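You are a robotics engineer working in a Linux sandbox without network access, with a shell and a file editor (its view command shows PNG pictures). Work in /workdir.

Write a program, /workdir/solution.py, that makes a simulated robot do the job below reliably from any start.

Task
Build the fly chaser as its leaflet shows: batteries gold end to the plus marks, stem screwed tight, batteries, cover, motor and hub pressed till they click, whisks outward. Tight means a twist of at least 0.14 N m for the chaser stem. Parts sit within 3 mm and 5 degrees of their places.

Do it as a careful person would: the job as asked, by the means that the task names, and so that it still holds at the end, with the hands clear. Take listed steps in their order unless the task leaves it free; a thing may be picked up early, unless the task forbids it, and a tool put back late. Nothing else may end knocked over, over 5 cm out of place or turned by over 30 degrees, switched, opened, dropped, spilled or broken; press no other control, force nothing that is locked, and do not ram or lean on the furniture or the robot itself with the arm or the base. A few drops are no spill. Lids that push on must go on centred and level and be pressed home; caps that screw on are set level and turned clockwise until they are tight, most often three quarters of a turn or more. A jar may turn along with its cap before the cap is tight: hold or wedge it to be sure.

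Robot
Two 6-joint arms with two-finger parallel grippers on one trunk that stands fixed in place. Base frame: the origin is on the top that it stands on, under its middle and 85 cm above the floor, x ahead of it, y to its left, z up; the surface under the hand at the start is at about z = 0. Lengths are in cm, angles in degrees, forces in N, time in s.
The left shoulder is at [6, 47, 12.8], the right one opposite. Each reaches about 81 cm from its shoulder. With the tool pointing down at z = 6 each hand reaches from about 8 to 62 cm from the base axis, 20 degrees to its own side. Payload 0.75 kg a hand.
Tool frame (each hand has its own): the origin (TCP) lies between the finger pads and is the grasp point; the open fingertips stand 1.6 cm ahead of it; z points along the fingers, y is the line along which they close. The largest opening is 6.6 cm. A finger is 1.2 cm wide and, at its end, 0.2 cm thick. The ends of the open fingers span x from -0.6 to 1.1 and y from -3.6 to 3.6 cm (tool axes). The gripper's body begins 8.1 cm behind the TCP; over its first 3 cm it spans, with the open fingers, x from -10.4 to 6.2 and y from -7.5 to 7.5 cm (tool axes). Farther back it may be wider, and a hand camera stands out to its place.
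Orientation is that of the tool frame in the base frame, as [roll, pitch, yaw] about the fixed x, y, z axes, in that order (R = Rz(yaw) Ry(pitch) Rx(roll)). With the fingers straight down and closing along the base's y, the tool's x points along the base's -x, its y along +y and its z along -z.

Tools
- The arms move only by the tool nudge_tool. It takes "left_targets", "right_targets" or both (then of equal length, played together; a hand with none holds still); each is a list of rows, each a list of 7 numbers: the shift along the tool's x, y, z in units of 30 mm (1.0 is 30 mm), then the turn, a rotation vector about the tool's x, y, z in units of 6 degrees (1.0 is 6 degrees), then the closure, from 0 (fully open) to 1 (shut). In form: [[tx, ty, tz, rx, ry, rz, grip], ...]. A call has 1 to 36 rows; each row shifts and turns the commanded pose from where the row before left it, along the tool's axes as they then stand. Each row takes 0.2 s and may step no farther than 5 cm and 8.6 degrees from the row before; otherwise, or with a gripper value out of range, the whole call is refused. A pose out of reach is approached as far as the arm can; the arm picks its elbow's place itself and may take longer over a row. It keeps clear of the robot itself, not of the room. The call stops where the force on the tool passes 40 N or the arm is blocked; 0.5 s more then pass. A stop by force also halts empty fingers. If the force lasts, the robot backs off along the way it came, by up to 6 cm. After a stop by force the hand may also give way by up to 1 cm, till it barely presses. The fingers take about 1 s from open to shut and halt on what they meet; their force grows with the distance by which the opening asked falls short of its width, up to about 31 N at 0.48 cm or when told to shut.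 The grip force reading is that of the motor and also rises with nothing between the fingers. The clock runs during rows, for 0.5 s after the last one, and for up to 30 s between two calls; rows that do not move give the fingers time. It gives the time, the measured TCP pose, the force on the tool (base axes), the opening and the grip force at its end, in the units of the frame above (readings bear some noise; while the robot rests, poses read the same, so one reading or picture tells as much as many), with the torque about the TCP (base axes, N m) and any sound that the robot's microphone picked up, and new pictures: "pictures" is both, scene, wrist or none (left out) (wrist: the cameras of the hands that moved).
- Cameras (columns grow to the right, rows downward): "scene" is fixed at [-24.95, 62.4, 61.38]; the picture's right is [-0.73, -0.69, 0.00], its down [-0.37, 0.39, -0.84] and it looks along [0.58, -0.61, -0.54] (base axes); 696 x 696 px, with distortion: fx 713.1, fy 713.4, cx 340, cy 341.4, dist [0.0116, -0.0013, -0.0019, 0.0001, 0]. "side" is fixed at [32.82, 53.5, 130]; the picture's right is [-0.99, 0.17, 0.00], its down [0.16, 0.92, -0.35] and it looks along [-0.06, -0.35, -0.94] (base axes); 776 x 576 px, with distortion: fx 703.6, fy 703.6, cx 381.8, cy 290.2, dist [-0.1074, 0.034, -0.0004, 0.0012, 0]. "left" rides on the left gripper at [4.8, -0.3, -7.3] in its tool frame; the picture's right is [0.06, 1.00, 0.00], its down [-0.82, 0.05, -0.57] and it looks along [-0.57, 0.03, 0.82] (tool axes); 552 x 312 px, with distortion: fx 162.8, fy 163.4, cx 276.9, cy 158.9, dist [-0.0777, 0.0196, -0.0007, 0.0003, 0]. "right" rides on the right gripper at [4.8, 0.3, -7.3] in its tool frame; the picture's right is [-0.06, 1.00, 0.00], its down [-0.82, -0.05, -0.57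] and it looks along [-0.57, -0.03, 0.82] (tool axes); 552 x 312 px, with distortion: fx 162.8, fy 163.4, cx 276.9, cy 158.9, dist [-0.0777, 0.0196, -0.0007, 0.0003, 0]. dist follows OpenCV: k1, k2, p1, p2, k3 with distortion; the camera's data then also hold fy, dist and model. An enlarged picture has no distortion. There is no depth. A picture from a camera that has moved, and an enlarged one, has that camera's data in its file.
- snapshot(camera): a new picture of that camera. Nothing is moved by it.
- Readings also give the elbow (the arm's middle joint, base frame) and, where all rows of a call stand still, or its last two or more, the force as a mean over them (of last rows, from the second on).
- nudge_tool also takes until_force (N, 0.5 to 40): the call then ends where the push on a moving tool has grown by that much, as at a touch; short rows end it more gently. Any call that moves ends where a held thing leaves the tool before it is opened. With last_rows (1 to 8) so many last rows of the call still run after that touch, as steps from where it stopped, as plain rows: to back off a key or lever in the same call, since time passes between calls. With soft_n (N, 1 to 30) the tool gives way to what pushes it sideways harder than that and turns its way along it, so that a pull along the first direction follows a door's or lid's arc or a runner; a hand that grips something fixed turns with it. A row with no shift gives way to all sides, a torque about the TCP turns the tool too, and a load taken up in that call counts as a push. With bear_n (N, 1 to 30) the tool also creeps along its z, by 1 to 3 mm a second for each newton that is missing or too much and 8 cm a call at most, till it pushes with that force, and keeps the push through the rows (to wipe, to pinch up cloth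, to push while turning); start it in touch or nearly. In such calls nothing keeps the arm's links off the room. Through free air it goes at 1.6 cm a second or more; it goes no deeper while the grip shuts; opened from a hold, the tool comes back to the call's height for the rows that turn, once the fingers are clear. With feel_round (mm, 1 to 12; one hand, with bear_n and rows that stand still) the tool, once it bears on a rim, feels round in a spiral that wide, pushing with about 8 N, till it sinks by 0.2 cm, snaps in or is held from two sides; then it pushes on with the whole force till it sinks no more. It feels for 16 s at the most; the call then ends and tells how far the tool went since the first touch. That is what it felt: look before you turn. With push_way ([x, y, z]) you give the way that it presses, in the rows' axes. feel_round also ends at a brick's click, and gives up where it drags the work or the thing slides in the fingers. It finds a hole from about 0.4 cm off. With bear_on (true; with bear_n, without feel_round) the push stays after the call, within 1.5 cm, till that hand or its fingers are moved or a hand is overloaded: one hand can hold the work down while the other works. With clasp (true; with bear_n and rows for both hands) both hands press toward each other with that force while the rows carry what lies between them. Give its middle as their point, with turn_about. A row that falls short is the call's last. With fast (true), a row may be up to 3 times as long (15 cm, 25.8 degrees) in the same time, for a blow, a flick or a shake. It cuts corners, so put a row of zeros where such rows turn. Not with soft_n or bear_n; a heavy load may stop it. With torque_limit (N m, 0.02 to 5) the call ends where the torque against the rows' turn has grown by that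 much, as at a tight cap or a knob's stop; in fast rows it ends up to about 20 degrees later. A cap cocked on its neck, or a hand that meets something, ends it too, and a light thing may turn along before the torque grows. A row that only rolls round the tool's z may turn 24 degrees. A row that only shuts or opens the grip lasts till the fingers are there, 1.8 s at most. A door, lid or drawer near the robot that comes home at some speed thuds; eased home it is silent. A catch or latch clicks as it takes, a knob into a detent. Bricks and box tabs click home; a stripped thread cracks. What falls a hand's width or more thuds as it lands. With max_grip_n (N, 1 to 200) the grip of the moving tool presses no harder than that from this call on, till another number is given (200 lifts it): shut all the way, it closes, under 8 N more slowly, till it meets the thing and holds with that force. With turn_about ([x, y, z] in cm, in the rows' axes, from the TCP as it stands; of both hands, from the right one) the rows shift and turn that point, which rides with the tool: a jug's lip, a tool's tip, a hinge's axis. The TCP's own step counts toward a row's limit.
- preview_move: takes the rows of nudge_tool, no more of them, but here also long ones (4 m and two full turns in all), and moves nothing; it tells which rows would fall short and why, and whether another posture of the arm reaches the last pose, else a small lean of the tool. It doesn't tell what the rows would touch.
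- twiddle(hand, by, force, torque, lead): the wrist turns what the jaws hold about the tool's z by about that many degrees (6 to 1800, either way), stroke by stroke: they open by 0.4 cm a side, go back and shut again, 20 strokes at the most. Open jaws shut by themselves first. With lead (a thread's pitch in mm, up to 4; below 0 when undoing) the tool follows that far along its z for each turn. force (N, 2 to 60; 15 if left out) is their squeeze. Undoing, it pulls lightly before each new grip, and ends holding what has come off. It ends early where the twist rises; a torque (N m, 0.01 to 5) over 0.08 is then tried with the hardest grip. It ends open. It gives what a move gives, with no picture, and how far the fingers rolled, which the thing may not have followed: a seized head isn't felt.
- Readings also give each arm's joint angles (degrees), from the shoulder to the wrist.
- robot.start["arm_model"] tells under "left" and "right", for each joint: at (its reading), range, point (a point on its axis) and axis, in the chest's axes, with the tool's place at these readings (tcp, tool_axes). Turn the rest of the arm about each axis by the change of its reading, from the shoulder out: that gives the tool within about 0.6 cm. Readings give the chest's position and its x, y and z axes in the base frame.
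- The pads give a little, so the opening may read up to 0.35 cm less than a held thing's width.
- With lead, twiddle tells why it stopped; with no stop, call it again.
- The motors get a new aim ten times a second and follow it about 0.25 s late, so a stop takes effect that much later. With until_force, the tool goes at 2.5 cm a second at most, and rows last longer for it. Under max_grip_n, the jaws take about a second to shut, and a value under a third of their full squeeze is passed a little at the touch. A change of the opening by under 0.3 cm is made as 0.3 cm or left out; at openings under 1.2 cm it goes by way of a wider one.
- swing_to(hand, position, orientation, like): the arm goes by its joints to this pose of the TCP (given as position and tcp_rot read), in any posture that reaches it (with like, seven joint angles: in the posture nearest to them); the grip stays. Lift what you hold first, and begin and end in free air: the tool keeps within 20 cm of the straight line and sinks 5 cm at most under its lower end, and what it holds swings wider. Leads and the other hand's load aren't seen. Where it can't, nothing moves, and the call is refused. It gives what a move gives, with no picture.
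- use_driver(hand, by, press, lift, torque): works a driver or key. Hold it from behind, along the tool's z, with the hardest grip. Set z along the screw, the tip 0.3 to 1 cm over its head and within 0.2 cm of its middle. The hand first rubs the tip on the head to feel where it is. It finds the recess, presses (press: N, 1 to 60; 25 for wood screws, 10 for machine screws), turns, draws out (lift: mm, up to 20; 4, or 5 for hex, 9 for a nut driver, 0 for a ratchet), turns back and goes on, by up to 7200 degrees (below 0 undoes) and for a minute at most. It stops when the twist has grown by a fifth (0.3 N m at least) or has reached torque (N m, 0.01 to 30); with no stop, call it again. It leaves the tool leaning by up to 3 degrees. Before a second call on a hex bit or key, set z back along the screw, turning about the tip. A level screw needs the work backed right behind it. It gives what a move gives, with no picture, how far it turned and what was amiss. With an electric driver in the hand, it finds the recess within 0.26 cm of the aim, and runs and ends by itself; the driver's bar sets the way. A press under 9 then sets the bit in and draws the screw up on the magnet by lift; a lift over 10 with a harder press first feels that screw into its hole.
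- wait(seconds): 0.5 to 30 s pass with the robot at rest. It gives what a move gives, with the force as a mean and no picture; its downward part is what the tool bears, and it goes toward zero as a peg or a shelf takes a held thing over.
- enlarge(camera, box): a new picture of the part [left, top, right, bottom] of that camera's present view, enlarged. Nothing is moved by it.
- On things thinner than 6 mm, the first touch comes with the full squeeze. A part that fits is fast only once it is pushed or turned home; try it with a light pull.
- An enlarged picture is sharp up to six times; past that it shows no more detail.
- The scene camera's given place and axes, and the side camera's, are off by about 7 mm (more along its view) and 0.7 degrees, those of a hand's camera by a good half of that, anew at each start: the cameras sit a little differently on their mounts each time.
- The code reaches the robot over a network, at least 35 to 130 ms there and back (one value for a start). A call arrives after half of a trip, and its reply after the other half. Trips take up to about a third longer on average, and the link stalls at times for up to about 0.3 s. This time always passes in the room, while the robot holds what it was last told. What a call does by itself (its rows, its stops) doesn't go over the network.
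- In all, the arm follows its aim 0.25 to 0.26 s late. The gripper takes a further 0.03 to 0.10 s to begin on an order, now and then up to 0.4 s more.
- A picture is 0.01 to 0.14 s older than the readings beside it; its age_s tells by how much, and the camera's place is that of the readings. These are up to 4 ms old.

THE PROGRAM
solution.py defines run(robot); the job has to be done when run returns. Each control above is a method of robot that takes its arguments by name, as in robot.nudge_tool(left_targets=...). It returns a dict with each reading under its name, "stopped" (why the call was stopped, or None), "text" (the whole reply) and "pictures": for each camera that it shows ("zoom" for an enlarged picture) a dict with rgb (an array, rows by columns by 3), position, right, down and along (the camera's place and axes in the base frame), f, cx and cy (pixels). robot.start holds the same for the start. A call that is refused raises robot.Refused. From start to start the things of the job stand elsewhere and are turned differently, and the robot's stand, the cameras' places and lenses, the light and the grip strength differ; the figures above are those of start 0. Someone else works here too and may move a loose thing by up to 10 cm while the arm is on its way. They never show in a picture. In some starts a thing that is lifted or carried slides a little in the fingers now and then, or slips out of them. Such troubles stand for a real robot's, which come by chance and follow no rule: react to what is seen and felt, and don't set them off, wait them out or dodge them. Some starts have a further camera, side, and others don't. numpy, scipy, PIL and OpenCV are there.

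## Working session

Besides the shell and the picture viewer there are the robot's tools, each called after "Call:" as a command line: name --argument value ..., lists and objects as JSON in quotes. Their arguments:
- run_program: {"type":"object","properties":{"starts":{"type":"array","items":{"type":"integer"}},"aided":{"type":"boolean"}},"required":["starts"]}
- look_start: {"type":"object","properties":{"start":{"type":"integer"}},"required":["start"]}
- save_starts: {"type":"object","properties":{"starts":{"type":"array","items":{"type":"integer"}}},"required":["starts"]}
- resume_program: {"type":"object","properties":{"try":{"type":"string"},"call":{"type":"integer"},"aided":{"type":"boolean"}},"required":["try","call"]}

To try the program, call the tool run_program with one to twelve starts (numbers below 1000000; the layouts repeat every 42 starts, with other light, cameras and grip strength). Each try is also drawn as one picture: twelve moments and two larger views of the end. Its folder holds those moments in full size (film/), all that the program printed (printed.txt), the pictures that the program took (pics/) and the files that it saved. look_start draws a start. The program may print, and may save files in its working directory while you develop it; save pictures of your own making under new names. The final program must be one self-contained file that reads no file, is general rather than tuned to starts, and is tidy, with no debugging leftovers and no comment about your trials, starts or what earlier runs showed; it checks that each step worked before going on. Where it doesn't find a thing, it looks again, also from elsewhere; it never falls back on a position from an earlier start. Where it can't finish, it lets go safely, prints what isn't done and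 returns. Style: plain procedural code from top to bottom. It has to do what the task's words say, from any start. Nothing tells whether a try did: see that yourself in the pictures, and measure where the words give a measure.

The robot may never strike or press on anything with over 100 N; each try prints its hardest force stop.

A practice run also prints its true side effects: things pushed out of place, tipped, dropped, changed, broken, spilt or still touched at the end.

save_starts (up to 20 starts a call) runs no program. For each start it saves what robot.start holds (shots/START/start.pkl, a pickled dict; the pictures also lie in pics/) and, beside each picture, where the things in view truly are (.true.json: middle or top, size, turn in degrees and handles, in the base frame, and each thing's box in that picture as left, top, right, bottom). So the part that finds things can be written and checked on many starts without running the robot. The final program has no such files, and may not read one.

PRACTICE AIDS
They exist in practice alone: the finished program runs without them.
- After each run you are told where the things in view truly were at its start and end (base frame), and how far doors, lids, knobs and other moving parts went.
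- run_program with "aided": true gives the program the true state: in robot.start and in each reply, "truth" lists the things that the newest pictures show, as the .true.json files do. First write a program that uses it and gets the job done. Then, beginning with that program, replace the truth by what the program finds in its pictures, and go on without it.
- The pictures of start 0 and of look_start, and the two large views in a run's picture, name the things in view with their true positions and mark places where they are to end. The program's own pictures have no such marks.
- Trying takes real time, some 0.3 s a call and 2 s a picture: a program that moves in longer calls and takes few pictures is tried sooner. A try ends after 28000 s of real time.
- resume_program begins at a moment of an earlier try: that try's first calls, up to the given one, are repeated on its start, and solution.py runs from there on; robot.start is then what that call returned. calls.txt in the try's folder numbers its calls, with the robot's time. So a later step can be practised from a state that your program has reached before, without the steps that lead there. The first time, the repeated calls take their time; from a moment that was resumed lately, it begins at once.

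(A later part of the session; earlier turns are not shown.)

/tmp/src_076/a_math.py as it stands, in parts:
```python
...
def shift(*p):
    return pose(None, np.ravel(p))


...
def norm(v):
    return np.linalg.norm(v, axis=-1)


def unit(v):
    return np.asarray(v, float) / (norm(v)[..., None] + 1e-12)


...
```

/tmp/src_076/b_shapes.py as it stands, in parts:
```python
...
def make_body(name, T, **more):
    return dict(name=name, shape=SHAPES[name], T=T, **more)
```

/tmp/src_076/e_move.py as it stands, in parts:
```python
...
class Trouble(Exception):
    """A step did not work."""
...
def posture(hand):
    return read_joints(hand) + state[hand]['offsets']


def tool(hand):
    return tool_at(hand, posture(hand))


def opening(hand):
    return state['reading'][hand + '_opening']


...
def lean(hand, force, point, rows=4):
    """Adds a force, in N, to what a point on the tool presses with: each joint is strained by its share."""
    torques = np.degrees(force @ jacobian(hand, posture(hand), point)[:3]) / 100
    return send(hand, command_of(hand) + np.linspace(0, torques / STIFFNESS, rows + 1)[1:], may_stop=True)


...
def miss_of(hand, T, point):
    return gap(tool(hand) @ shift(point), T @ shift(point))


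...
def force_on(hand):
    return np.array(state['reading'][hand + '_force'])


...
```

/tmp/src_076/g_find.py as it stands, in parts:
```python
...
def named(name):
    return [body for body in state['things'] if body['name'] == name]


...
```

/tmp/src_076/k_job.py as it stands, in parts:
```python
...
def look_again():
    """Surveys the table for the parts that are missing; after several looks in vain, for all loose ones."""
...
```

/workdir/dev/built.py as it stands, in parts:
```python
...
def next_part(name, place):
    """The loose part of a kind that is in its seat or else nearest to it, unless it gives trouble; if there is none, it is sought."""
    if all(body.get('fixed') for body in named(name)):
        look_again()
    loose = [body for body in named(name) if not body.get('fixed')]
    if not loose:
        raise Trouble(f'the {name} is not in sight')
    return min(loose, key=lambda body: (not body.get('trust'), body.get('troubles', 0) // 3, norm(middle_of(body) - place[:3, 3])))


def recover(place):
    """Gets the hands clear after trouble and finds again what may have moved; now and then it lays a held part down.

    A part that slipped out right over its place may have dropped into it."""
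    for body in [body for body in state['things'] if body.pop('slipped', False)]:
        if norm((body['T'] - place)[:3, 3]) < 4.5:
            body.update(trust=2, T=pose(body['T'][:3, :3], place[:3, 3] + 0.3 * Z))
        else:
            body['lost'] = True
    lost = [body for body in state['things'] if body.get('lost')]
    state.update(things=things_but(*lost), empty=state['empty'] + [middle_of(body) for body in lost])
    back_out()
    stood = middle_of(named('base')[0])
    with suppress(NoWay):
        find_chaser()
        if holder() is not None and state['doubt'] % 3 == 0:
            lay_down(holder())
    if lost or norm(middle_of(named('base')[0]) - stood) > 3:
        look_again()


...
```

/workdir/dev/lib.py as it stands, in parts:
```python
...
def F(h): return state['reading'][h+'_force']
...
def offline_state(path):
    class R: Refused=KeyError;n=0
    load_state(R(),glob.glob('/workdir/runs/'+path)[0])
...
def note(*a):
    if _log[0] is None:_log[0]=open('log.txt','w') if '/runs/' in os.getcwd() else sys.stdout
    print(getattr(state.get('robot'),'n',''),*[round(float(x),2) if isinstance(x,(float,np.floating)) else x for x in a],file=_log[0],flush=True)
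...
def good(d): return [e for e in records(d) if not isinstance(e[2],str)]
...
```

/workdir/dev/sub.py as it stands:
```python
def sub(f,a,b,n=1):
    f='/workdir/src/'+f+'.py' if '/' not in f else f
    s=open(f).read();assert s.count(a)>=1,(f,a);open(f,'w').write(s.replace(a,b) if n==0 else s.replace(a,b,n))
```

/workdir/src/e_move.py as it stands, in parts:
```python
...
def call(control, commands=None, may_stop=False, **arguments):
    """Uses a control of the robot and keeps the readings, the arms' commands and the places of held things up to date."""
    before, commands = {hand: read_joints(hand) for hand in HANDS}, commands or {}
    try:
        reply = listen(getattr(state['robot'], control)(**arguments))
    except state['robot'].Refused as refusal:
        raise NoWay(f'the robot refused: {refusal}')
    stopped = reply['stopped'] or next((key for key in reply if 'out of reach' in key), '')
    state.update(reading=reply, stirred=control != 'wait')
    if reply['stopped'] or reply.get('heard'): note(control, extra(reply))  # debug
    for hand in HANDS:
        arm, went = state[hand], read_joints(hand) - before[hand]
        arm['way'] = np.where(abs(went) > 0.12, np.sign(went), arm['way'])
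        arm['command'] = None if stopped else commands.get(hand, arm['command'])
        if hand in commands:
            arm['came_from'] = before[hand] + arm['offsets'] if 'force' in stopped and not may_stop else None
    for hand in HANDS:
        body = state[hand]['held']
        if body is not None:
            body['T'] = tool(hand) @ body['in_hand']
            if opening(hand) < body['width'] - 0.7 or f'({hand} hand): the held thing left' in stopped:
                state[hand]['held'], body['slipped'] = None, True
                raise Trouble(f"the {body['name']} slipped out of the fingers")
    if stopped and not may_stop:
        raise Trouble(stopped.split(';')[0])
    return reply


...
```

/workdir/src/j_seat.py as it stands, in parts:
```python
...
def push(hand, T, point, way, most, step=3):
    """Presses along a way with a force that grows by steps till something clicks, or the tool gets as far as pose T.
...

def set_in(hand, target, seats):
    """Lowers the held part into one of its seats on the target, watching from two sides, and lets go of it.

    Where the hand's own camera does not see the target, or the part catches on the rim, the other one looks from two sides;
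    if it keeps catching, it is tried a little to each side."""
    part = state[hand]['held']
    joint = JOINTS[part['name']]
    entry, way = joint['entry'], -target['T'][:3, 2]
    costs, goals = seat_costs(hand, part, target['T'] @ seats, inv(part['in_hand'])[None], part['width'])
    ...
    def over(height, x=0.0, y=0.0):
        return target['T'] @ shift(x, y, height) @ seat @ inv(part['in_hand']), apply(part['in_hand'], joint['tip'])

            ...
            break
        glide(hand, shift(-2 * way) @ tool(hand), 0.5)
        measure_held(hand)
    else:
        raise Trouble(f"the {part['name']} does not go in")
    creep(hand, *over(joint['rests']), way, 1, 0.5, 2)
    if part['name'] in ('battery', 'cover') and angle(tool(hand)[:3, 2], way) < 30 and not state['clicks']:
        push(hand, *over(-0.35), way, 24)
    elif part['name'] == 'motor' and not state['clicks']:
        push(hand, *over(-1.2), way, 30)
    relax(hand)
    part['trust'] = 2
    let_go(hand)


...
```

Call:
resume_program --try "076_start8463" --call 542 --aided true

```text
start 8463: the program ran to its end; ended at 667 s after 67 calls; force stops 0; side effects: none; picture: runs/077_start8463/film.png
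truly, at the start (base frame, cm): fly chaser base middle [22.3, 16.8, 2.9], turned 123.0 degrees; pink fly whisk middle [31.5, 34.1, 2.4], turned -102.0 degrees; pink fly whisk middle [45.9, 40.4, 1.2], turned -95.0 degrees; chaser battery middle [34.5, 52.5, 0.7], turned -32.0 degrees; chaser battery middle [14.8, 31.3, 0.7], turned 105.0 degrees; battery cover middle [26.0, 1.9, 2.8], turned 81.0 degrees; chaser stem middle [37.7, 1.0, 7.5], turned 90.0 degrees; motor head middle [41.9, -2.7, 2.4], turned 121.0 degrees; red rotor hub middle [29.5, -6.6, 1.6], turned -179.0 degrees; impulse bag sealer film dial middle [49.9, -49.5, 5.6], turned to 0.0 degrees (shut 0.0, open 90.0); wafer rolls bag middle [31.9, -38.9, 1.3]; impulse bag sealer press arm middle [55.0, -31.4, 13.2], turned to -24.0 degrees (shut -24.0, open 0.0); impulse bag sealer middle [50.0, -35.0, 4.3], turned -90.0 degrees; ribbon reel middle [47.0, -65.0, 1.1], turned 90.0 degrees; market dial scale pan middle [55.2, 40.2, 20.3], slid to 0.0 (shut 0.0, open 1.6); order card middle [28.0, -22.0, 0.0], turned -90.0 degrees
truly, at the end (base frame, cm): fly chaser base middle [22.0, 16.9, 2.9], turned 121.0 degrees; pink fly whisk middle [31.5, 34.2, 2.4], turned -102.0 degrees; pink fly whisk middle [45.9, 40.4, 1.2], turned -95.0 degrees; chaser battery middle [22.2, 13.5, 4.1], turned 121.0 degrees; chaser battery middle [24.9, 15.2, 4.1], turned 120.0 degrees; battery cover middle [23.5, 14.3, 5.0], turned -59.0 degrees; chaser stem middle [19.7, 20.9, 10.1], turned 98.0 degrees; motor head middle [19.6, 20.9, 18.3], turned -117.0 degrees; red rotor hub middle [29.5, -6.5, 1.6], turned -179.0 degrees; wafer rolls bag middle [31.9, -38.9, 1.3]; small parts board middle [32.2, 16.1, 1.6], turned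 -90.0 degrees; order card middle [28.0, -22.0, 0.0], turned -90.0 degrees; impulse bag sealer press arm middle [55.0, -31.4, 13.2], turned to -24.0 degrees (shut -24.0, open 0.0); impulse bag sealer film dial middle [49.9, -49.5, 5.6], turned to 0.0 degrees (shut 0.0, open 90.0); market dial scale pan middle [55.2, 40.2, 20.3], slid to 0.0 (shut 0.0, open 1.6); cookie can lid middle [26.5, 53.5, 0.2], turned 90.0 degrees
truly, parts that move: impulse bag sealer film dial turns from 0 (shut) to 90 (open) degrees: 0 at the start, 0 to 0 on the way, 0 at the end; impulse bag sealer press arm turns from -24 (shut) to 0 (open) degrees: -24 at the start, -24 to -24 on the way, -24 at the end; market dial scale pan slides from 0 (shut) to 16 (open) mm: 0 at the start, 0 to 0 on the way, 0 at the end; label printer print button slides from 0 (shut) to 2 (open) mm: -0 at the start, -0 to -0 on the way, -0 at the end; label printer roll cover turns from 0 (shut) to 100 (open) degrees: -0 at the start, -0 to -0 on the way, -0 at the end
```

Call:
resume_program --try "076_start8421" --call 539 --aided true

```text
start 8421: the program ran to its end; ended at 791 s after 155 calls; force stops 1, the hardest at 40 N; side effects: none; picture: runs/078_start8421/film.png
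truly, at the start (base frame, cm): fly chaser base middle [22.3, 16.8, 2.9], turned 123.0 degrees; pink fly whisk middle [31.5, 34.1, 2.4], turned -102.0 degrees; pink fly whisk middle [45.9, 40.4, 1.2], turned -95.0 degrees; chaser battery middle [34.5, 52.5, 0.7], turned -32.0 degrees; chaser battery middle [14.8, 31.3, 0.7], turned 105.0 degrees; battery cover middle [26.0, 1.9, 2.8], turned 81.0 degrees; chaser stem middle [37.7, 1.0, 7.5], turned 90.0 degrees; motor head middle [41.9, -2.7, 2.4], turned 121.0 degrees; red rotor hub middle [29.5, -6.6, 1.6], turned -179.0 degrees; impulse bag sealer film dial middle [49.9, -49.5, 5.6], turned to 0.0 degrees (shut 0.0, open 90.0); wafer rolls bag middle [31.9, -38.9, 1.3]; impulse bag sealer press arm middle [55.0, -31.4, 13.2], turned to -24.0 degrees (shut -24.0, open 0.0); market dial scale pan middle [55.2, 40.2, 20.3], slid to 0.0 (shut 0.0, open 1.6); impulse bag sealer middle [50.0, -35.0, 4.3], turned -90.0 degrees; ribbon reel middle [47.0, -65.0, 1.1], turned 90.0 degrees; cookie can lid middle [26.5, 53.5, 0.2], turned 90.0 degrees
truly, at the end (base frame, cm): fly chaser base middle [22.3, 17.0, 2.9], turned 122.0 degrees; pink fly whisk middle [31.5, 34.2, 2.4], turned -102.0 degrees; pink fly whisk middle [45.9, 40.4, 1.2], turned -95.0 degrees; chaser battery middle [22.5, 13.6, 4.1], turned 121.0 degrees; chaser battery middle [25.2, 15.3, 4.1], turned 123.0 degrees; battery cover middle [23.9, 14.4, 5.0], turned -59.0 degrees; chaser stem middle [19.9, 20.9, 10.1], turned -64.0 degrees; motor head middle [19.9, 20.9, 18.3], turned -80.0 degrees; red rotor hub middle [29.5, -6.5, 1.6], turned -179.0 degrees; small parts board middle [32.3, 16.1, 1.6], turned -90.0 degrees; wafer rolls bag middle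 [31.9, -38.9, 1.3]; order card middle [28.0, -22.0, 0.0], turned -90.0 degrees; impulse bag sealer press arm middle [55.0, -31.4, 13.2], turned to -24.0 degrees (shut -24.0, open 0.0); impulse bag sealer film dial middle [49.9, -49.5, 5.6], turned to 0.0 degrees (shut 0.0, open 90.0); impulse bag sealer middle [50.0, -35.0, 4.3], turned -90.0 degrees; cookie can lid middle [26.5, 53.5, 0.2], turned 90.0 degrees
truly, parts that move: impulse bag sealer film dial turns from 0 (shut) to 90 (open) degrees: 0 at the start, 0 to 0 on the way, 0 at the end; impulse bag sealer press arm turns from -24 (shut) to 0 (open) degrees: -24 at the start, -24 to -24 on the way, -24 at the end; market dial scale pan slides from 0 (shut) to 16 (open) mm: 0 at the start, 0 to 0 on the way, 0 at the end; label printer print button slides from 0 (shut) to 2 (open) mm: -0 at the start, -0 to -0 on the way, -0 at the end; label printer roll cover turns from 0 (shut) to 100 (open) degrees: -0 at the start, -0 to -0 on the way, -0 at the end
```

Call:
resume_program --try "076_start716886" --call 840 --aided true

```text
start 716886: the program ran to its end; ended at 945 s after 65 calls; force stops 0; side effects: none; picture: runs/079_start716886/film.png
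truly, at the start (base frame, cm): fly chaser base middle [20.7, 4.7, 2.8], turned -45.0 degrees; pink fly whisk middle [44.1, 30.0, 0.8], turned 96.0 degrees; pink fly whisk middle [38.7, 36.6, 1.0], turned 95.0 degrees; chaser battery middle [21.6, 30.6, 1.5], turned -114.0 degrees; chaser battery middle [30.9, 29.0, 1.5], turned 89.0 degrees; battery cover middle [19.7, -24.3, 2.5], turned 88.0 degrees; chaser stem middle [37.7, -9.0, 7.5], turned 90.0 degrees; motor head middle [46.7, -10.8, 1.7], turned 16.0 degrees; red rotor hub middle [32.3, -9.7, 1.6], turned 26.0 degrees; label printer print button middle [51.0, 44.5, 7.8], slid to -0.0 (shut 0.0, open 0.2); label printer roll cover middle [58.3, 47.0, 10.4], turned to -0.0 degrees (shut 0.0, open 100.0); small parts board middle [32.2, 6.0, 1.6], turned -90.0 degrees; label printer middle [53.3, 47.0, 5.1], turned -90.0 degrees; fly chaser leaflet middle [58.0, -4.5, 13.3], turned -90.0 degrees; market dial scale pan middle [64.3, 27.4, 20.3], slid to -0.0 (shut 0.0, open 1.6); can seamer lifting lever middle [47.8, 67.0, 12.4], turned to 0.0 degrees (shut 0.0, open 50.0)
truly, at the end (base frame, cm): fly chaser base middle [20.5, 5.0, 2.7], turned -42.0 degrees; pink fly whisk middle [44.1, 30.1, 0.8], turned 96.0 degrees; pink fly whisk middle [38.7, 36.9, 1.0], turned 95.0 degrees; chaser battery middle [17.1, 5.8, 3.7], turned -42.0 degrees; chaser battery middle [19.3, 8.2, 3.8], turned -43.0 degrees; battery cover middle [18.1, 7.0, 4.6], turned -43.0 degrees; chaser stem middle [23.3, 1.9, 10.2], turned -17.0 degrees; motor head middle [22.6, 1.9, 18.4], turned 111.0 degrees; red rotor hub middle [32.3, -9.7, 1.6], turned 26.0 degrees; small parts board middle [32.2, 6.0, 1.6], turned -90.0 degrees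; order card middle [28.0, -32.0, 0.0], turned -90.0 degrees; wafer rolls bag middle [31.9, -48.9, 1.3]; fly chaser leaflet middle [58.0, -4.5, 13.3], turned -90.0 degrees; impulse bag sealer press arm middle [55.0, -41.4, 13.2], turned to -24.0 degrees (shut -24.0, open 0.0); market dial scale pan middle [64.3, 27.4, 20.3], slid to -0.0 (shut 0.0, open 1.6); cookie can lid middle [26.5, 43.5, 0.2], turned 90.0 degrees
truly, parts that move: label printer print button slides from 0 (shut) to 2 (open) mm: -0 at the start, -0 to -0 on the way, -0 at the end; label printer roll cover turns from 0 (shut) to 100 (open) degrees: -0 at the start, -0 to -0 on the way, -0 at the end; market dial scale pan slides from 0 (shut) to 16 (open) mm: -0 at the start, -0 to -0 on the way, -0 at the end; can seamer lifting lever turns from 0 (shut) to 50 (open) degrees: 0 at the start, 0 to 0 on the way, 0 at the end; impulse bag sealer press arm turns from -24 (shut) to 0 (open) degrees: -24 at the start, -24 to -24 on the way, -24 at the end; impulse bag sealer film dial turns from 0 (shut) to 90 (open) degrees: 0 at the start, 0 to 0 on the way, 0 at the end
```

```bash
cd /workdir; for d in 077_start8463 078_start8421 079_start716886; do echo == $d; grep -v 'creep\|cmp\|held\|lying\|hover' runs/$d/log.txt | cut -c1-220; done
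```

```text
== 077_start8463
544 carry right direct 4.44
577 misfit [0.   0.03 0.85] 0.83
582 push [ 0.03  0.03 -2.04 -1.03 -0.18  0.57] [0.2 0.1 4.8]
583 push [ 0.01  0.01 -1.93 -1.24  0.19  0.57] [0.2 4.  8.3]
586 push [ 0.05  0.03 -1.63 -0.47  0.72  0.22] [ 0.1 -5.2  9. ]
587 push [-0.01 -0.01 -1.62 -0.62  1.04  0.2 ] [-0.6  1.9 13.8]
590 push [ 0.07 -0.   -1.52 -0.14  1.56 -0.22] [-0.8 -2.7 16.2]
591 nudge_tool {'heard': 'snap'}
606 motor    m0.60 d[ 0.45 -0.14 -0.06] yaw -65 tilt 1/1
606   by stem 0.64 [-0.01  0.15 -0.   -0.39  1.85  0.01]
606 misfit [0.12 0.26 0.1 ] 2.12
606 HOME motor [([19.6, 20.9, 18.3], -117.0, 1)]
609 END base[22.0, 16.9, 2.9]/121/0 cover[23.5, 14.3, 5.0]/-59/0 stem[19.7, 20.9, 10.1]/98/0 motor[19.6, 20.9, 18.3]/-117/1 hub[29.5, -6.5, 1.6]/-179/0 whisk[31.5, 34.2, 2.4]/-102/2 whisk[45.9, 40.4, 1.2]/-95/90
== 078_start8421
541 carry right direct 2.94
571 misfit [ 0.03 -0.    0.93] 0.76
577 push [ 0.   -0.11 -1.97 -0.35  0.09  0.  ] [1.9 3.  8.3]
580 push [ 0.24 -0.08 -1.75 -0.07  0.03 -0.37] [ 2.4 10.1 11.2]
581 push [ 0.42 -0.05 -1.7   0.09  0.02 -0.5 ] [ 2.3 10.7 13.8]
582 push [ 1.03 -0.05 -1.55  0.46 -0.37 -0.95] [-1.8  5.1 16.5]
585 push [ 1.43 -0.02 -1.42  0.79 -0.5  -1.39] [ 0.8  6.2 20.6]
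586 push [ 1.46 -0.03 -1.42  0.76 -0.47 -1.37] [-2.5 -2.5 21.2]
589 push [ 1.9  -0.05 -1.26  0.87 -0.54 -1.77] [-0.2  8.4 28.8]
592 push [ 2.02 -0.06 -1.21  0.85 -0.73 -1.8 ] [-1.5  1.8 30.2]
593 push [ 2.   -0.09 -1.18  0.74 -0.77 -1.64] [-3.8 -6.5 31.8]
594 push [ 1.97 -0.1  -1.16  0.76 -0.59 -1.7 ] [-2.7 -2.2 35.7]
595 nudge_tool {'stopped': 'stopped in row 3 (right hand): the force on the tool passed its limit at 40 N (the reading'}
607 motor    m0.81 d[ 0.3  -0.14 -0.01] yaw 117 tilt 4/4
607   by stem 0.54 [ 0.08  0.15  0.07 -0.2  -0.01 -0.  ]
607 misfit [ 0.01 -0.02  0.46] 3.75
607 top left 0.0 2.2 [ 0.06 -0.04 -1.  ]
627 push [-0.25 -0.13 -1.51  0.9   0.25  0.04] [ 3.1 -4.2  9.4]
628 push [-0.14 -0.13 -1.47  0.86  0.19  0.2 ] [ 2.6 -4.  13.5]
631 push [ 0.02 -0.14 -1.42  0.71  0.12  0.37] [-1.4  0.9 14.2]
634 push [ 0.   -0.12 -1.42  0.77  0.15  0.36] [-0.6  0.7 20.4]
635 push [-0.05 -0.1  -1.43  0.9   0.32  0.28] [-1.8  1.8 20.8]
636 push [-0.04 -0.1  -1.42  0.88  0.31  0.29] [-0.3 -1.5 25.8]
639 push [-0.09 -0.07 -1.4   0.96  0.45  0.3 ] [-0.9  0.4 30.6]
640 nudge_tool {'heard': 'snap'}
650 motor    m0.64 d[ 0.4  -0.11 -0.05] yaw -168 tilt 2/1
650   by stem 0.49 [ 0.11  0.04 -0.37 -0.51  0.61  0.  ]
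650 misfit [-0.05  0.22  0.37] 1.6
650 top left 0.01 2.2 [-0.07 -0.06 -1.  ]
667 push [ 0.21  0.18 -1.46  0.6   0.27 -0.11] [ 3.8 -4.4 10.2]
670 push [ 0.1   0.13 -1.41  0.38  0.97  0.31] [-1.  -0.4 12.6]
673 push [ 0.1   0.1  -1.39  0.18  1.15  0.68] [-0.1 -3.1 14.6]
676 push [ 0.07  0.08 -1.38 -0.    1.41  0.77] [-1.5 -5.1 17.1]
679 push [ 0.05  0.05 -1.39 -0.08  1.7   0.91] [-1.3 -7.4 22.5]
681 push [ 0.02  0.02 -1.38 -0.2   1.87  1.01] [-2.8 -2.2 22.7]
691 motor    m0.63 d[ 0.37 -0.12 -0.06] yaw 90 tilt 2/2
691   by stem 0.48 [-0.03 -0.02  0.28  1.34 -0.93  0.  ]
691 misfit [ 0.14 -0.13  0.09] 2.24
691 HOME motor [([19.9, 20.9, 18.3], -80.0, 2)]
694 END base[22.3, 17.0, 2.9]/122/0 cover[23.9, 14.4, 5.0]/-59/0 stem[19.9, 20.9, 10.1]/-64/0 motor[19.9, 20.9, 18.3]/-80/2 hub[29.5, -6.5, 1.6]/-179/0 whisk[31.5, 34.2, 2.4]/-102/2 whisk[45.9, 40.4, 1.2]/-95/90
== 079_start716886
842 carry right direct 5.92
874 misfit [ 0.02 -0.04  0.97] 1.51
879 push [ 0.12  0.03 -2.08 -2.19  0.58  0.36] [-1.2 -2.9  5.3]
880 push [ 0.06  0.02 -1.71 -1.77  0.45  0.45] [-2.  -1.1  6.2]
883 push [-0.04  0.04 -1.63 -1.72  0.34  0.52] [ 0.9 -1.  10.4]
886 push [ 0.01  0.02 -1.58 -1.5   0.08  0.38] [-0.4  1.2 16. ]
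887 push [ 0.05  0.04 -1.55 -1.45  0.07  0.34] [ 1.   2.9 18.9]
888 nudge_tool {'heard': 'snap'}
902 motor    m0.68 d[-0.11  0.13 -0.22] yaw 91 tilt 4/5
902   by stem 0.57 [ 0.34  0.11  0.09 -0.47 -0.72 -0.03]
902 misfit [ 0.01 -0.    0.03] 1.98
902 HOME motor [([22.6, 1.9, 18.4], 111.0, 5)]
905 END base[20.5, 5.0, 2.7]/-42/5 cover[18.1, 7.0, 4.6]/-43/5 stem[23.3, 1.9, 10.2]/-17/5 motor[22.6, 1.9, 18.4]/111/5 hub[32.3, -9.7, 1.6]/26/0 whisk[44.1, 30.1, 0.8]/96/6 whisk[38.7, 36.9, 1.0]/95/13
```

```bash
cd /workdir; cat > /tmp/a.py <<'E'
exec(open('/workdir/dev/lib.py').read())
for d,ck,n0,a,b in (('078_start8421','076_start8421/ck_0539*',539,576,597),('077_start8463','076_start8463/ck_0542*',542,581,593),('079_start716886','076_start716886/ck_0840*',840,878,890)):
    offline_state(ck);L=good('/workdir/runs/'+d);print(d)
    for n in range(a,b):
        r=L[n-n0][2]
        if 'left_position' not in r: continue
        state['reading']=r;T=tool('right')
        print(n,T[:3,3],'y',T[:3,1],'z',T[:3,2],'q',posture('right').round(1),F('right'),r['right_opening'])
E
python3 /tmp/a.py; ls runs/078_start8421/film runs/078_start8421 | head -40
```

```text
078_start8421
576 [20.03 20.19 18.84] y [-1.    0.07  0.  ] z [ 0.06  0.81 -0.58] q [ 75.8  36.8  58.5  15.9  31.9 -19.4] [-0.8, -2.6, 6.6] 3.25
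577 [20.03 20.19 18.83] y [-1.    0.07 -0.  ] z [ 0.06  0.81 -0.58] q [ 75.8  36.8  58.5  15.5  31.8 -19.4] [1.9, 3.0, 8.3] 3.25
578 [19.96 20.16 18.68] y [-1.    0.07 -0.  ] z [ 0.06  0.81 -0.59] q [ 75.9  36.8  58.6  15.4  31.9 -19.3] [1.6, 5.8, 9.3] 3.25
579 [19.82 20.17 18.63] y [-1.    0.06  0.  ] z [ 0.05  0.81 -0.59] q [ 75.9  36.8  58.7  16.1  31.9 -19.9] [3.1, 12.4, 11.8] 3.25
580 [19.79 20.17 18.62] y [-1.    0.06 -0.  ] z [ 0.05  0.81 -0.59] q [ 76.   36.8  58.7  15.9  32.  -19.8] [2.4, 10.1, 11.2] 3.25
581 [19.61 20.15 18.57] y [-1.    0.06 -0.  ] z [ 0.05  0.81 -0.59] q [ 76.1  36.8  58.8  15.7  32.  -19.7] [2.3, 10.7, 13.8] 3.25
582 [19.02 20.17 18.42] y [-1.    0.05  0.  ] z [ 0.04  0.8  -0.6 ] q [ 76.6  36.8  58.9  15.9  32.4 -19.6] [-1.8, 5.1, 16.5] 3.25
583 [18.69 20.13 18.31] y [-1.    0.05  0.01] z [ 0.03  0.8  -0.6 ] q [ 76.8  36.8  58.9  16.1  32.9 -19.7] [-1.2, 4.9, 19.2] 3.25
584 [18.67 20.13 18.3 ] y [-1.    0.05  0.01] z [ 0.03  0.8  -0.6 ] q [ 76.8  36.8  58.9  16.1  32.9 -19.8] [-1.9, 3.8, 19.6] 3.25
585 [18.64 20.15 18.29] y [-1.    0.05  0.01] z [ 0.03  0.8  -0.6 ] q [ 76.8  36.8  59.   16.1  32.7 -19.8] [0.8, 6.2, 20.6] 3.25
586 [18.61 20.16 18.29] y [-1.    0.05  0.01] z [ 0.03  0.8  -0.6 ] q [ 76.9  36.7  59.   16.   32.7 -19.7] [-2.5, -2.5, 21.2] 3.25
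587 [18.26 20.18 18.18] y [-1.    0.04  0.01] z [ 0.03  0.8  -0.6 ] q [ 77.1  36.7  59.2  16.2  32.6 -19.8] [-1.2, 5.9, 27.9] 3.25
588 [18.21 20.18 18.16] y [-1.    0.04  0.01] z [ 0.03  0.8  -0.6 ] q [ 77.2  36.7  59.2  16.3  32.6 -19.9] [-1.7, 3.3, 27.0] 3.25
589 [18.17 20.19 18.14] y [-1.    0.04  0.01] z [ 0.03  0.8  -0.6 ] q [ 77.2  36.7  59.3  16.3  32.6 -19.9] [-0.2, 8.4, 28.8] 3.25
590 [18.06 20.2  18.09] y [-1.    0.04  0.01] z [ 0.03  0.8  -0.6 ] q [ 77.3  36.7  59.4  16.4  32.5 -19.9] [-2.4, -3.9, 27.3] 3.25
591 [18.06 20.2  18.09] y [-1.    0.04  0.01] z [ 0.03  0.8  -0.6 ] q [ 77.3  36.7  59.4  16.4  32.4 -19.9] [-2.2, -4.5, 27.0] 3.25
592 [18.06 20.2  18.09] y [-1.    0.04  0.01] z [ 0.02  0.8  -0.6 ] q [ 77.3  36.7  59.4  16.4  32.5 -19.9] [-1.5, 1.8, 30.2] 3.25
593 [18.08 20.22 18.05] y [-1.    0.04  0.01] z [ 0.03  0.8  -0.6 ] q [ 77.3  36.7  59.5  16.4  32.2 -19.7] [-3.8, -6.5, 31.8] 3.25
594 [18.1  20.23 18.03] y [-1.    0.04  0.01] z [ 0.03  0.8  -0.6 ] q [ 77.3  36.7  59.5  16.3  32.2 -19.8] [-2.7, -2.2, 35.7] 3.25
595 [18.05 20.22 18.05] y [-1.    0.04  0.01] z [ 0.02  0.8  -0.6 ] q [ 77.3  36.7  59.6  16.7  32.1 -20.2] [0.5, 0.3, 1.3] 3.25
596 [18.16 20.17 18.05] y [-1.    0.04  0.01] z [ 0.02  0.8  -0.6 ] q [ 77.1  36.6  59.6  16.9  32.2 -20.4] [2.4, 1.2, 1.2] 4.15
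077_start8463
581 [19.68 20.19 18.96] y [-0.74  0.67  0.  ] z [ 0.63  0.7  -0.34] q [ 88.8  40.   61.9 -73.3  39.8  84.9] [0.7, -6.5, 3.2] 3.22
582 [19.67 20.19 18.96] y [-0.74  0.67  0.  ] z [ 0.63  0.7  -0.34] q [ 88.8  40.   61.9 -73.3  39.8  84.9] [0.2, 0.1, 4.8] 3.22
583 [19.67 20.19 18.84] y [-0.74  0.67 -0.  ] z [ 0.63  0.7  -0.33] q [ 88.8  40.1  62.3 -74.4  39.7  85.9] [0.2, 4.0, 8.3] 3.22
584 [19.58 20.18 18.55] y [-0.75  0.67 -0.  ] z [ 0.63  0.7  -0.34] q [ 88.9  40.2  62.3 -73.9  39.7  85.7] [-0.8, -2.6, 8.3] 3.22
585 [19.57 20.19 18.54] y [-0.75  0.67 -0.  ] z [ 0.63  0.7  -0.34] q [ 88.9  40.2  62.3 -73.8  39.7  85.4] [-0.2, -11.6, 8.3] 3.22
586 [19.61 20.21 18.54] y [-0.75  0.66 -0.02] z [ 0.63  0.7  -0.34] q [ 88.9  40.3  62.3 -74.4  39.7  85.1] [0.1, -5.2, 9.0] 3.22
587 [19.65 20.25 18.53] y [-0.75  0.66 -0.02] z [ 0.63  0.7  -0.33] q [ 88.9  40.4  62.4 -75.1  39.7  85.6] [-0.6, 1.9, 13.8] 3.22
588 [19.55 20.24 18.44] y [-0.75  0.66 -0.02] z [ 0.63  0.7  -0.33] q [ 88.9  40.3  62.6 -75.   39.5  85.5] [-2.1, -3.5, 15.3] 3.22
589 [19.51 20.24 18.43] y [-0.75  0.66 -0.02] z [ 0.63  0.7  -0.34] q [ 88.9  40.3  62.6 -74.7  39.5  85.1] [-0.9, -7.4, 13.6] 3.22
590 [19.55 20.26 18.43] y [-0.75  0.66 -0.03] z [ 0.63  0.7  -0.33] q [ 88.9  40.4  62.6 -75.3  39.5  85.1] [-0.8, -2.7, 16.2] 3.22
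591 [19.52 20.31 18.12] y [-0.75  0.66 -0.04] z [ 0.63  0.7  -0.33] q [ 89.   40.8  62.5 -75.3  39.7  85.1] [-1.3, -7.5, 14.5] 3.19
592 [19.44 20.31 18.08] y [-0.75  0.66 -0.04] z [ 0.63  0.7  -0.34] q [ 89.1  40.8  62.3 -75.1  39.9  85. ] [-0.1, -4.3, -1.0] 3.19
079_start716886
878 [21.7   1.32 17.63] y [-0.65  0.76 -0.01] z [0.75 0.65 0.11] q [ 88.9  20.9 119.6  51.9 -70.1 -31. ] [-1.1, -3.1, 6.5] 3.21
879 [21.7   1.32 17.62] y [-0.65  0.76 -0.02] z [0.75 0.65 0.11] q [ 88.9  20.9 119.7  51.8 -70.1 -31. ] [-1.2, -2.9, 5.3] 3.21
880 [21.76  1.34 17.26] y [-0.65  0.76 -0.02] z [0.75 0.65 0.1 ] q [ 88.8  21.3 119.6  51.9 -70.  -31. ] [-2.0, -1.1, 6.2] 3.21
881 [21.86  1.35 17.23] y [-0.65  0.76 -0.02] z [0.75 0.65 0.1 ] q [ 88.7  21.4 119.7  51.7 -69.9 -31. ] [-1.4, -0.4, 9.3] 3.21
882 [21.86  1.35 17.22] y [-0.65  0.76 -0.02] z [0.75 0.65 0.1 ] q [ 88.7  21.4 119.6  51.7 -70.  -30.9] [-0.8, -1.1, 13.4] 3.21
883 [21.86  1.33 17.18] y [-0.65  0.76 -0.02] z [0.75 0.65 0.1 ] q [ 88.7  21.4 119.6  51.9 -69.9 -30.9] [0.9, -1.0, 10.4] 3.21
884 [21.83  1.34 17.16] y [-0.65  0.76 -0.02] z [0.75 0.65 0.1 ] q [ 88.8  21.4 119.6  52.  -69.8 -31. ] [0.8, 4.0, 13.5] 3.21
885 [21.82  1.35 17.15] y [-0.65  0.76 -0.02] z [0.75 0.65 0.09] q [ 88.7  21.1 119.7  52.  -69.3 -31. ] [0.2, 2.8, 13.9] 3.21
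886 [21.83  1.34 17.14] y [-0.65  0.76 -0.02] z [0.75 0.65 0.09] q [ 88.7  21.2 119.7  52.  -69.5 -31. ] [-0.4, 1.2, 16.0] 3.21
887 [21.79  1.33 17.11] y [-0.65  0.76 -0.02] z [0.75 0.65 0.09] q [ 88.8  21.2 119.7  52.  -69.5 -31. ] [1.0, 2.9, 18.9] 3.21
888 [21.76  1.35 16.77] y [-0.66  0.76 -0.03] z [0.75 0.65 0.08] q [ 88.8  21.5 119.8  52.  -69.3 -31. ] [-0.1, 5.3, 18.7] 3.21
889 [21.75  1.33 16.81] y [-0.66  0.76 -0.03] z [0.75 0.65 0.08] q [ 88.8  21.4 119.9  52.  -69.3 -31.1] [0.3, -3.1, 1.4] 3.21
runs/078_start8421:
calls.txt
ck_0597_motor.pkl
ck_0642_motor.pkl
ck_0684_motor.pkl
ck_0691_motor_home.pkl
film
film.png
fit0548_001.jpg
fit0554_002.jpg
fit0559_003.jpg
fit0571_004.jpg
log.txt
pics
printed.txt
rec.pkl
solution.py

runs/078_start8421/film:
00_0s.png
01_34s.png
02_63s.png
03_102s.png
04_142s.png
05_199s.png
06_246s.png
07_343s.png
08_489s.png
09_656s.png
10_728s.png
11_791s.png
```

```bash
cd /workdir; python3 - <<'E'
exec(open('/workdir/dev/sub.py').read())
sub('j_seat',"""    elif part['name'] == 'motor' and not state['clicks']:
        push(hand, *over(-1.2), way, 30)
""","""    elif part['name'] == 'motor':
        push_upright(hand, *over(-1.2), way, 27)
""")
sub('j_seat','''def set_in(hand, target, seats):''','''def push_upright(hand, T, point, way, most):
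    """Presses a gripped part on to the stem, a newton at a time, till it clicks; as the base may rock, the hand leans against any drift."""
    for _ in range(most):
        miss = miss_of(hand, T, point)[:3]
        drift = miss - (miss @ way) * way
        note('upright', miss_of(hand, T, point), force_on(hand))  # debug
        if state['clicks'] or miss @ way < 0 or state['reading']['stopped']:
            break
        lean(hand, way + 3 * unit(drift) * np.clip(norm(drift) - 0.1, 0, 0.5), point, 1)


def set_in(hand, target, seats):''')
sub('e_move',"""            body['T'] = tool(hand) @ body['in_hand']
            if opening(hand) < body['width'] - 0.7 or f'({hand} hand): the held thing left' in stopped:
                state[hand]['held'], body['slipped'] = None, True
""","""            was, body['T'] = body['T'], tool(hand) @ body['in_hand']
            if opening(hand) < body['width'] - 0.7 or f'({hand} hand): the held thing left' in stopped:
                state[hand]['held'], body['slipped'] = None, [was, body['T']]
""")
sub('k_job',"""    A part that slipped out right over its place may have dropped into it.\"\"\"
    for body in [body for body in state['things'] if body.pop('slipped', False)]:
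        if norm((body['T'] - place)[:3, 3]) < 4.5:
""","""    A part that slipped out right over its place may have dropped into it, or stayed there.\"\"\"
    for body in [body for body in state['things'] if 'slipped' in body]:
        if min(norm((T - place)[:3, 3]) for T in body.pop('slipped')) < 4.5:
""")
sub('k_job',"""    \"\"\"The loose part of a kind that is in its seat or else nearest to it, unless it gives trouble; if there is none, it is sought.\"\"\"
    if all(body.get('fixed') for body in named(name)):
        look_again()
    loose = [body for body in named(name) if not body.get('fixed')]
    if not loose:
        raise Trouble(f'the {name} is not in sight')
""","""    \"\"\"The loose part of a kind that is in its seat or else nearest to it, unless it gives trouble.

    If there is none, it is sought on the table, and then in its seat.\"\"\"
    if all(body.get('fixed') for body in named(name)):
        look_again()
    if all(body.get('fixed') for body in named(name)):
        state['things'].append(make_body(name, shift(0.3 * Z) @ place, trust=1))
    loose = [body for body in named(name) if not body.get('fixed')]
""")
E
sed -n 1,82p src/a_math.py | grep -n -A4 'def unit'; grep -n "slipped" src/*.py
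```

```text
57:def unit(v):
58-    return np.asarray(v, float) / (norm(v)[..., None] + 1e-12)
59-
60-
61-def angle(a, b):
src/e_move.py:93:                state[hand]['held'], body['slipped'] = None, [was, body['T']]
src/e_move.py:94:                raise Trouble(f"the {body['name']} slipped out of the fingers")
src/k_job.py:178:    A part that slipped out right over its place may have dropped into it, or stayed there."""
src/k_job.py:179:    for body in [body for body in state['things'] if 'slipped' in body]:
src/k_job.py:180:        if min(norm((T - place)[:3, 3]) for T in body.pop('slipped')) < 4.5:
```

Call:
resume_program --try "076_start8421" --call 539 --aided true

```text
start 8421: the program ran to its end; ended at 747 s after 114 calls; force stops 0; side effects: none; picture: runs/080_start8421/film.png
truly, at the start (base frame, cm): fly chaser base middle [22.3, 16.8, 2.9], turned 123.0 degrees; pink fly whisk middle [31.5, 34.1, 2.4], turned -102.0 degrees; pink fly whisk middle [45.9, 40.4, 1.2], turned -95.0 degrees; chaser battery middle [34.5, 52.5, 0.7], turned -32.0 degrees; chaser battery middle [14.8, 31.3, 0.7], turned 105.0 degrees; battery cover middle [26.0, 1.9, 2.8], turned 81.0 degrees; chaser stem middle [37.7, 1.0, 7.5], turned 90.0 degrees; motor head middle [41.9, -2.7, 2.4], turned 121.0 degrees; red rotor hub middle [29.5, -6.6, 1.6], turned -179.0 degrees; impulse bag sealer film dial middle [49.9, -49.5, 5.6], turned to 0.0 degrees (shut 0.0, open 90.0); wafer rolls bag middle [31.9, -38.9, 1.3]; impulse bag sealer press arm middle [55.0, -31.4, 13.2], turned to -24.0 degrees (shut -24.0, open 0.0); market dial scale pan middle [55.2, 40.2, 20.3], slid to 0.0 (shut 0.0, open 1.6); impulse bag sealer middle [50.0, -35.0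, 4.3], turned -90.0 degrees; ribbon reel middle [47.0, -65.0, 1.1], turned 90.0 degrees; cookie can lid middle [26.5, 53.5, 0.2], turned 90.0 degrees
truly, at the end (base frame, cm): fly chaser base middle [22.2, 16.8, 2.9], turned 122.0 degrees; pink fly whisk middle [31.5, 34.1, 2.4], turned -102.0 degrees; pink fly whisk middle [45.9, 40.4, 1.2], turned -95.0 degrees; battery cover middle [23.8, 14.3, 5.0], turned -58.0 degrees; chaser stem middle [19.8, 20.7, 10.1], turned -64.0 degrees; motor head middle [19.8, 20.8, 18.3], turned -82.0 degrees; red rotor hub middle [29.5, -6.6, 1.6], turned -179.0 degrees; wafer rolls bag middle [31.9, -38.9, 1.3]; small parts board middle [32.2, 16.0, 1.6], turned -90.0 degrees; order card middle [28.0, -22.0, 0.0], turned -90.0 degrees; impulse bag sealer press arm middle [55.0, -31.4, 13.2], turned to -24.0 degrees (shut -24.0, open 0.0); impulse bag sealer film dial middle [49.9, -49.5, 5.6], turned to 0.0 degrees (shut 0.0, open 90.0); impulse bag sealer middle [50.0, -35.0, 4.3], turned -90.0 degrees
truly, parts that move: impulse bag sealer film dial turns from 0 (shut) to 90 (open) degrees: 0 at the start, 0 to 0 on the way, 0 at the end; impulse bag sealer press arm turns from -24 (shut) to 0 (open) degrees: -24 at the start, -24 to -24 on the way, -24 at the end; market dial scale pan slides from 0 (shut) to 16 (open) mm: 0 at the start, 0 to 0 on the way, 0 at the end; label printer print button slides from 0 (shut) to 2 (open) mm: -0 at the start, -0 to -0 on the way, -0 at the end; label printer roll cover turns from 0 (shut) to 100 (open) degrees: -0 at the start, -0 to -0 on the way, -0 at the end
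```

```bash
cd /workdir; grep -v 'creep\|cmp\|held\|lying\|hover' runs/080*/log.txt | cut -c1-220
```

```text
541 carry right direct 3.07
572 misfit [ 0.01 -0.    0.92] 0.77
578 upright [ 0.01 -0.1  -1.98 -0.36  0.84  0.41] [0.3 3.5 7. ]
579 upright [ 0.13 -0.04 -1.91 -0.51  0.91  0.26] [-0.5  3.6  5.1]
580 upright [ 0.59 -0.02 -1.8  -0.04  1.09 -0.27] [-0.8  1.8  6.9]
581 upright [ 0.51  0.   -1.79 -0.    1.06 -0.26] [-4.3 -4.3  5.3]
582 upright [-0.07  0.06 -1.79 -0.11  1.06  0.21] [-3.6  0.7  8.3]
583 upright [-0.07  0.06 -1.78 -0.06  1.05  0.41] [-2.9 -0.1  9.2]
584 upright [-0.07  0.07 -1.77 -0.03  1.21  0.28] [-4.2  0.8 10.3]
585 upright [-0.06  0.08 -1.76 -0.04  1.01  0.33] [-4.   1.3 10.6]
586 upright [-0.05  0.07 -1.72 -0.03  0.99  0.28] [-3.1  1.1 13. ]
587 upright [-0.08  0.08 -1.71  0.    1.08  0.28] [ 0.9 12.3 17.3]
588 upright [-0.08  0.08 -1.7   0.01  1.    0.34] [ 0.3 13.2 17.8]
589 upright [-0.09  0.09 -1.68  0.06  1.09  0.32] [-2.3  1.9 16.5]
590 upright [-0.09  0.09 -1.66  0.05  1.09  0.33] [-0.8  4.1 17.8]
591 upright [-0.04  0.16 -1.61  0.32  1.02  0.25] [-4.  -4.3 17.4]
592 upright [-0.05  0.16 -1.6   0.32  1.02  0.26] [-1.3  6.9 22. ]
593 upright [-0.04  0.16 -1.59  0.33  1.01  0.25] [-4.1  0.2 20.2]
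594 upright [ 0.01  0.21 -1.52  0.5   0.77  0.24] [-5.8 -7.3 19.9]
595 upright [ 0.    0.23 -1.5   0.59  0.75  0.22] [-4.3 -8.4 20.3]
596 upright [-0.01  0.23 -1.5   0.61  0.84  0.21] [-3.9 -1.3 23.3]
597 upright [-0.02  0.23 -1.48  0.64  0.94  0.19] [-2.5  5.6 26.8]
598 upright [-0.01  0.23 -1.47  0.65  0.93  0.18] [-3.4  0.8 27. ]
599 nudge_tool {'heard': 'snap'}
599 upright [ 0.02  0.22 -1.18  0.86  0.78  0.18] [-2.9  2.7 26.6]
612 motor    m0.68 d[ 0.27 -0.11  0.01] yaw -25 tilt 3/3
612   by stem 0.54 [ 0.09  0.01  0.36 -0.17 -0.11 -0.  ]
612 misfit [ 0.02 -0.04 -0.19] 3.33
612 top left 0.0 2.2 [-0.06 -0.05 -1.  ]
631 push [ 0.09  0.2  -0.9   0.27  0.49  0.19] [ 3.3 -4.4  8.9]
634 push [ 0.05  0.11 -0.85  0.2   0.74  0.21] [ 1.5 -3.  11.8]
637 push [-0.   -0.05 -0.77 -0.25  0.85  0.25] [ 0.9 -3.  14.2]
638 push [ 0.01 -0.06 -0.77 -0.22  0.92  0.28] [-1.   0.3 16.5]
639 push [ 0.01 -0.08 -0.79 -0.19  0.87  0.22] [-2.9  2.9 16.6]
640 push [ 0.01 -0.07 -0.79 -0.11  0.86  0.19] [-0.8 -1.  25.9]
650 motor    m0.64 d[ 0.38 -0.13 -0.06] yaw -53 tilt 0/1
650 misfit [ 0.02 -0.04 -0.27] 0.14
650 HOME motor [([19.8, 20.8, 18.3], -82.0, 1)]
653 END base[22.2, 16.8, 2.9]/122/0 cover[23.8, 14.3, 5.0]/-58/0 stem[19.8, 20.7, 10.1]/-64/0 motor[19.8, 20.8, 18.3]/-82/1 hub[29.5, -6.6, 1.6]/-179/0 whisk[31.5, 34.1, 2.4]/-102/2 whisk[45.9, 40.4, 1.2]/-95/90
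```

```bash
cd /workdir; python3 - <<'E'
exec(open('/workdir/dev/sub.py').read())
sub('j_seat',"push_upright(hand, *over(-1.2), way, 27)","push_upright(hand, *over(-1.2), way, 30)")
E
sed -i "s/ck_0542/ck_0632/" dev/cks.txt; cat dev/cks.txt
```

```text
{8463:'076_start8463/ck_0632*',716886:'076_start716886/ck_0840*',8421:'076_start8421/ck_0539*',5103:'071_start5103/ck_0552*',4662:'068_start4662/ck_0798*',5311:'071_start5311/ck_0619*'}
```

Call:
resume_program --try "076_start716886" --call 840 --aided true

```text
start 716886: the program ran to its end; ended at 948 s after 68 calls; force stops 0; side effects: none; picture: runs/081_start716886/film.png
truly, at the start (base frame, cm): fly chaser base middle [20.7, 4.7, 2.8], turned -45.0 degrees; pink fly whisk middle [44.1, 30.0, 0.8], turned 96.0 degrees; pink fly whisk middle [38.7, 36.6, 1.0], turned 95.0 degrees; chaser battery middle [21.6, 30.6, 1.5], turned -114.0 degrees; chaser battery middle [30.9, 29.0, 1.5], turned 89.0 degrees; battery cover middle [19.7, -24.3, 2.5], turned 88.0 degrees; chaser stem middle [37.7, -9.0, 7.5], turned 90.0 degrees; motor head middle [46.7, -10.8, 1.7], turned 16.0 degrees; red rotor hub middle [32.3, -9.7, 1.6], turned 26.0 degrees; label printer print button middle [51.0, 44.5, 7.8], slid to -0.0 (shut 0.0, open 0.2); label printer roll cover middle [58.3, 47.0, 10.4], turned to -0.0 degrees (shut 0.0, open 100.0); small parts board middle [32.2, 6.0, 1.6], turned -90.0 degrees; label printer middle [53.3, 47.0, 5.1], turned -90.0 degrees; fly chaser leaflet middle [58.0, -4.5, 13.3], turned -90.0 degrees; market dial scale pan middle [64.3, 27.4, 20.3], slid to -0.0 (shut 0.0, open 1.6); can seamer lifting lever middle [47.8, 67.0, 12.4], turned to 0.0 degrees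 (shut 0.0, open 50.0)
truly, at the end (base frame, cm): fly chaser base middle [20.5, 5.0, 2.7], turned -42.0 degrees; pink fly whisk middle [44.1, 30.1, 0.8], turned 96.0 degrees; pink fly whisk middle [38.7, 37.0, 1.0], turned 95.0 degrees; battery cover middle [18.1, 7.0, 4.6], turned -43.0 degrees; chaser stem middle [23.3, 2.0, 10.2], turned -17.0 degrees; motor head middle [22.6, 2.0, 18.4], turned 111.0 degrees; red rotor hub middle [32.3, -9.7, 1.6], turned 26.0 degrees; small parts board middle [32.2, 6.0, 1.6], turned -90.0 degrees; order card middle [28.0, -32.0, 0.0], turned -90.0 degrees; wafer rolls bag middle [31.9, -48.9, 1.3]; impulse bag sealer press arm middle [55.0, -41.4, 13.2], turned to -24.0 degrees (shut -24.0, open 0.0); impulse bag sealer film dial middle [49.9, -59.5, 5.6], turned to 0.0 degrees (shut 0.0, open 90.0); impulse bag sealer middle [50.0, -45.0, 4.3], turned -90.0 degrees; fly chaser leaflet middle [58.0, -4.5, 13.3], turned -90.0 degrees
truly, parts that move: label printer print button slides from 0 (shut) to 2 (open) mm: -0 at the start, -0 to -0 on the way, -0 at the end; label printer roll cover turns from 0 (shut) to 100 (open) degrees: -0 at the start, -0 to -0 on the way, -0 at the end; market dial scale pan slides from 0 (shut) to 16 (open) mm: -0 at the start, -0 to -0 on the way, -0 at the end; can seamer lifting lever turns from 0 (shut) to 50 (open) degrees: 0 at the start, 0 to 0 on the way, 0 at the end; impulse bag sealer press arm turns from -24 (shut) to 0 (open) degrees: -24 at the start, -24 to -24 on the way, -24 at the end; impulse bag sealer film dial turns from 0 (shut) to 90 (open) degrees: 0 at the start, 0 to 0 on the way, 0 at the end
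```

Call:
resume_program --try "076_start8463" --call 632 --aided true

```text
start 8463: the program ran to its end; ended at 805 s after 112 calls; force stops 1, the hardest at 40 N; side effects: none; picture: runs/082_start8463/film.png
truly, at the start (base frame, cm): fly chaser base middle [22.3, 16.8, 2.9], turned 123.0 degrees; pink fly whisk middle [31.5, 34.1, 2.4], turned -102.0 degrees; pink fly whisk middle [45.9, 40.4, 1.2], turned -95.0 degrees; chaser battery middle [34.5, 52.5, 0.7], turned -32.0 degrees; chaser battery middle [14.8, 31.3, 0.7], turned 105.0 degrees; battery cover middle [26.0, 1.9, 2.8], turned 81.0 degrees; chaser stem middle [37.7, 1.0, 7.5], turned 90.0 degrees; motor head middle [41.9, -2.7, 2.4], turned 121.0 degrees; red rotor hub middle [29.5, -6.6, 1.6], turned -179.0 degrees; impulse bag sealer film dial middle [49.9, -49.5, 5.6], turned to 0.0 degrees (shut 0.0, open 90.0); wafer rolls bag middle [31.9, -38.9, 1.3]; impulse bag sealer press arm middle [55.0, -31.4, 13.2], turned to -24.0 degrees (shut -24.0, open 0.0); impulse bag sealer middle [50.0, -35.0, 4.3], turned -90.0 degrees; ribbon reel middle [47.0, -65.0, 1.1], turned 90.0 degrees; market dial scale pan middle [55.2, 40.2, 20.3], slid to 0.0 (shut 0.0, open 1.6); order card middle [28.0, -22.0, 0.0], turned -90.0 degrees
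truly, at the end (base frame, cm): fly chaser base middle [22.0, 16.9, 2.9], turned 121.0 degrees; pink fly whisk middle [31.5, 34.2, 2.4], turned -102.0 degrees; pink fly whisk middle [45.9, 40.4, 1.2], turned -95.0 degrees; battery cover middle [23.5, 14.3, 5.0], turned -59.0 degrees; chaser stem middle [19.7, 20.9, 10.1], turned 98.0 degrees; motor head middle [19.7, 20.9, 18.3], turned 2.0 degrees; red rotor hub middle [29.5, -6.5, 1.6], turned -179.0 degrees; wafer rolls bag middle [31.9, -38.9, 1.3]; small parts board middle [32.2, 16.1, 1.6], turned -90.0 degrees; order card middle [28.0, -22.0, 0.0], turned -90.0 degrees; impulse bag sealer press arm middle [55.0, -31.4, 13.2], turned to -24.0 degrees (shut -24.0, open 0.0); impulse bag sealer film dial middle [49.9, -49.5, 5.6], turned to 0.0 degrees (shut 0.0, open 90.0); impulse bag sealer middle [50.0, -35.0, 4.3], turned -90.0 degrees
truly, parts that move: impulse bag sealer film dial turns from 0 (shut) to 90 (open) degrees: 0 at the start, 0 to 0 on the way, 0 at the end; impulse bag sealer press arm turns from -24 (shut) to 0 (open) degrees: -24 at the start, -24 to -24 on the way, -24 at the end; market dial scale pan slides from 0 (shut) to 16 (open) mm: 0 at the start, 0 to 0 on the way, 0 at the end; label printer print button slides from 0 (shut) to 2 (open) mm: -0 at the start, -0 to -0 on the way, -0 at the end; label printer roll cover turns from 0 (shut) to 100 (open) degrees: -0 at the start, -0 to -0 on the way, -0 at the end
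motor: the motor is not where it should be
```

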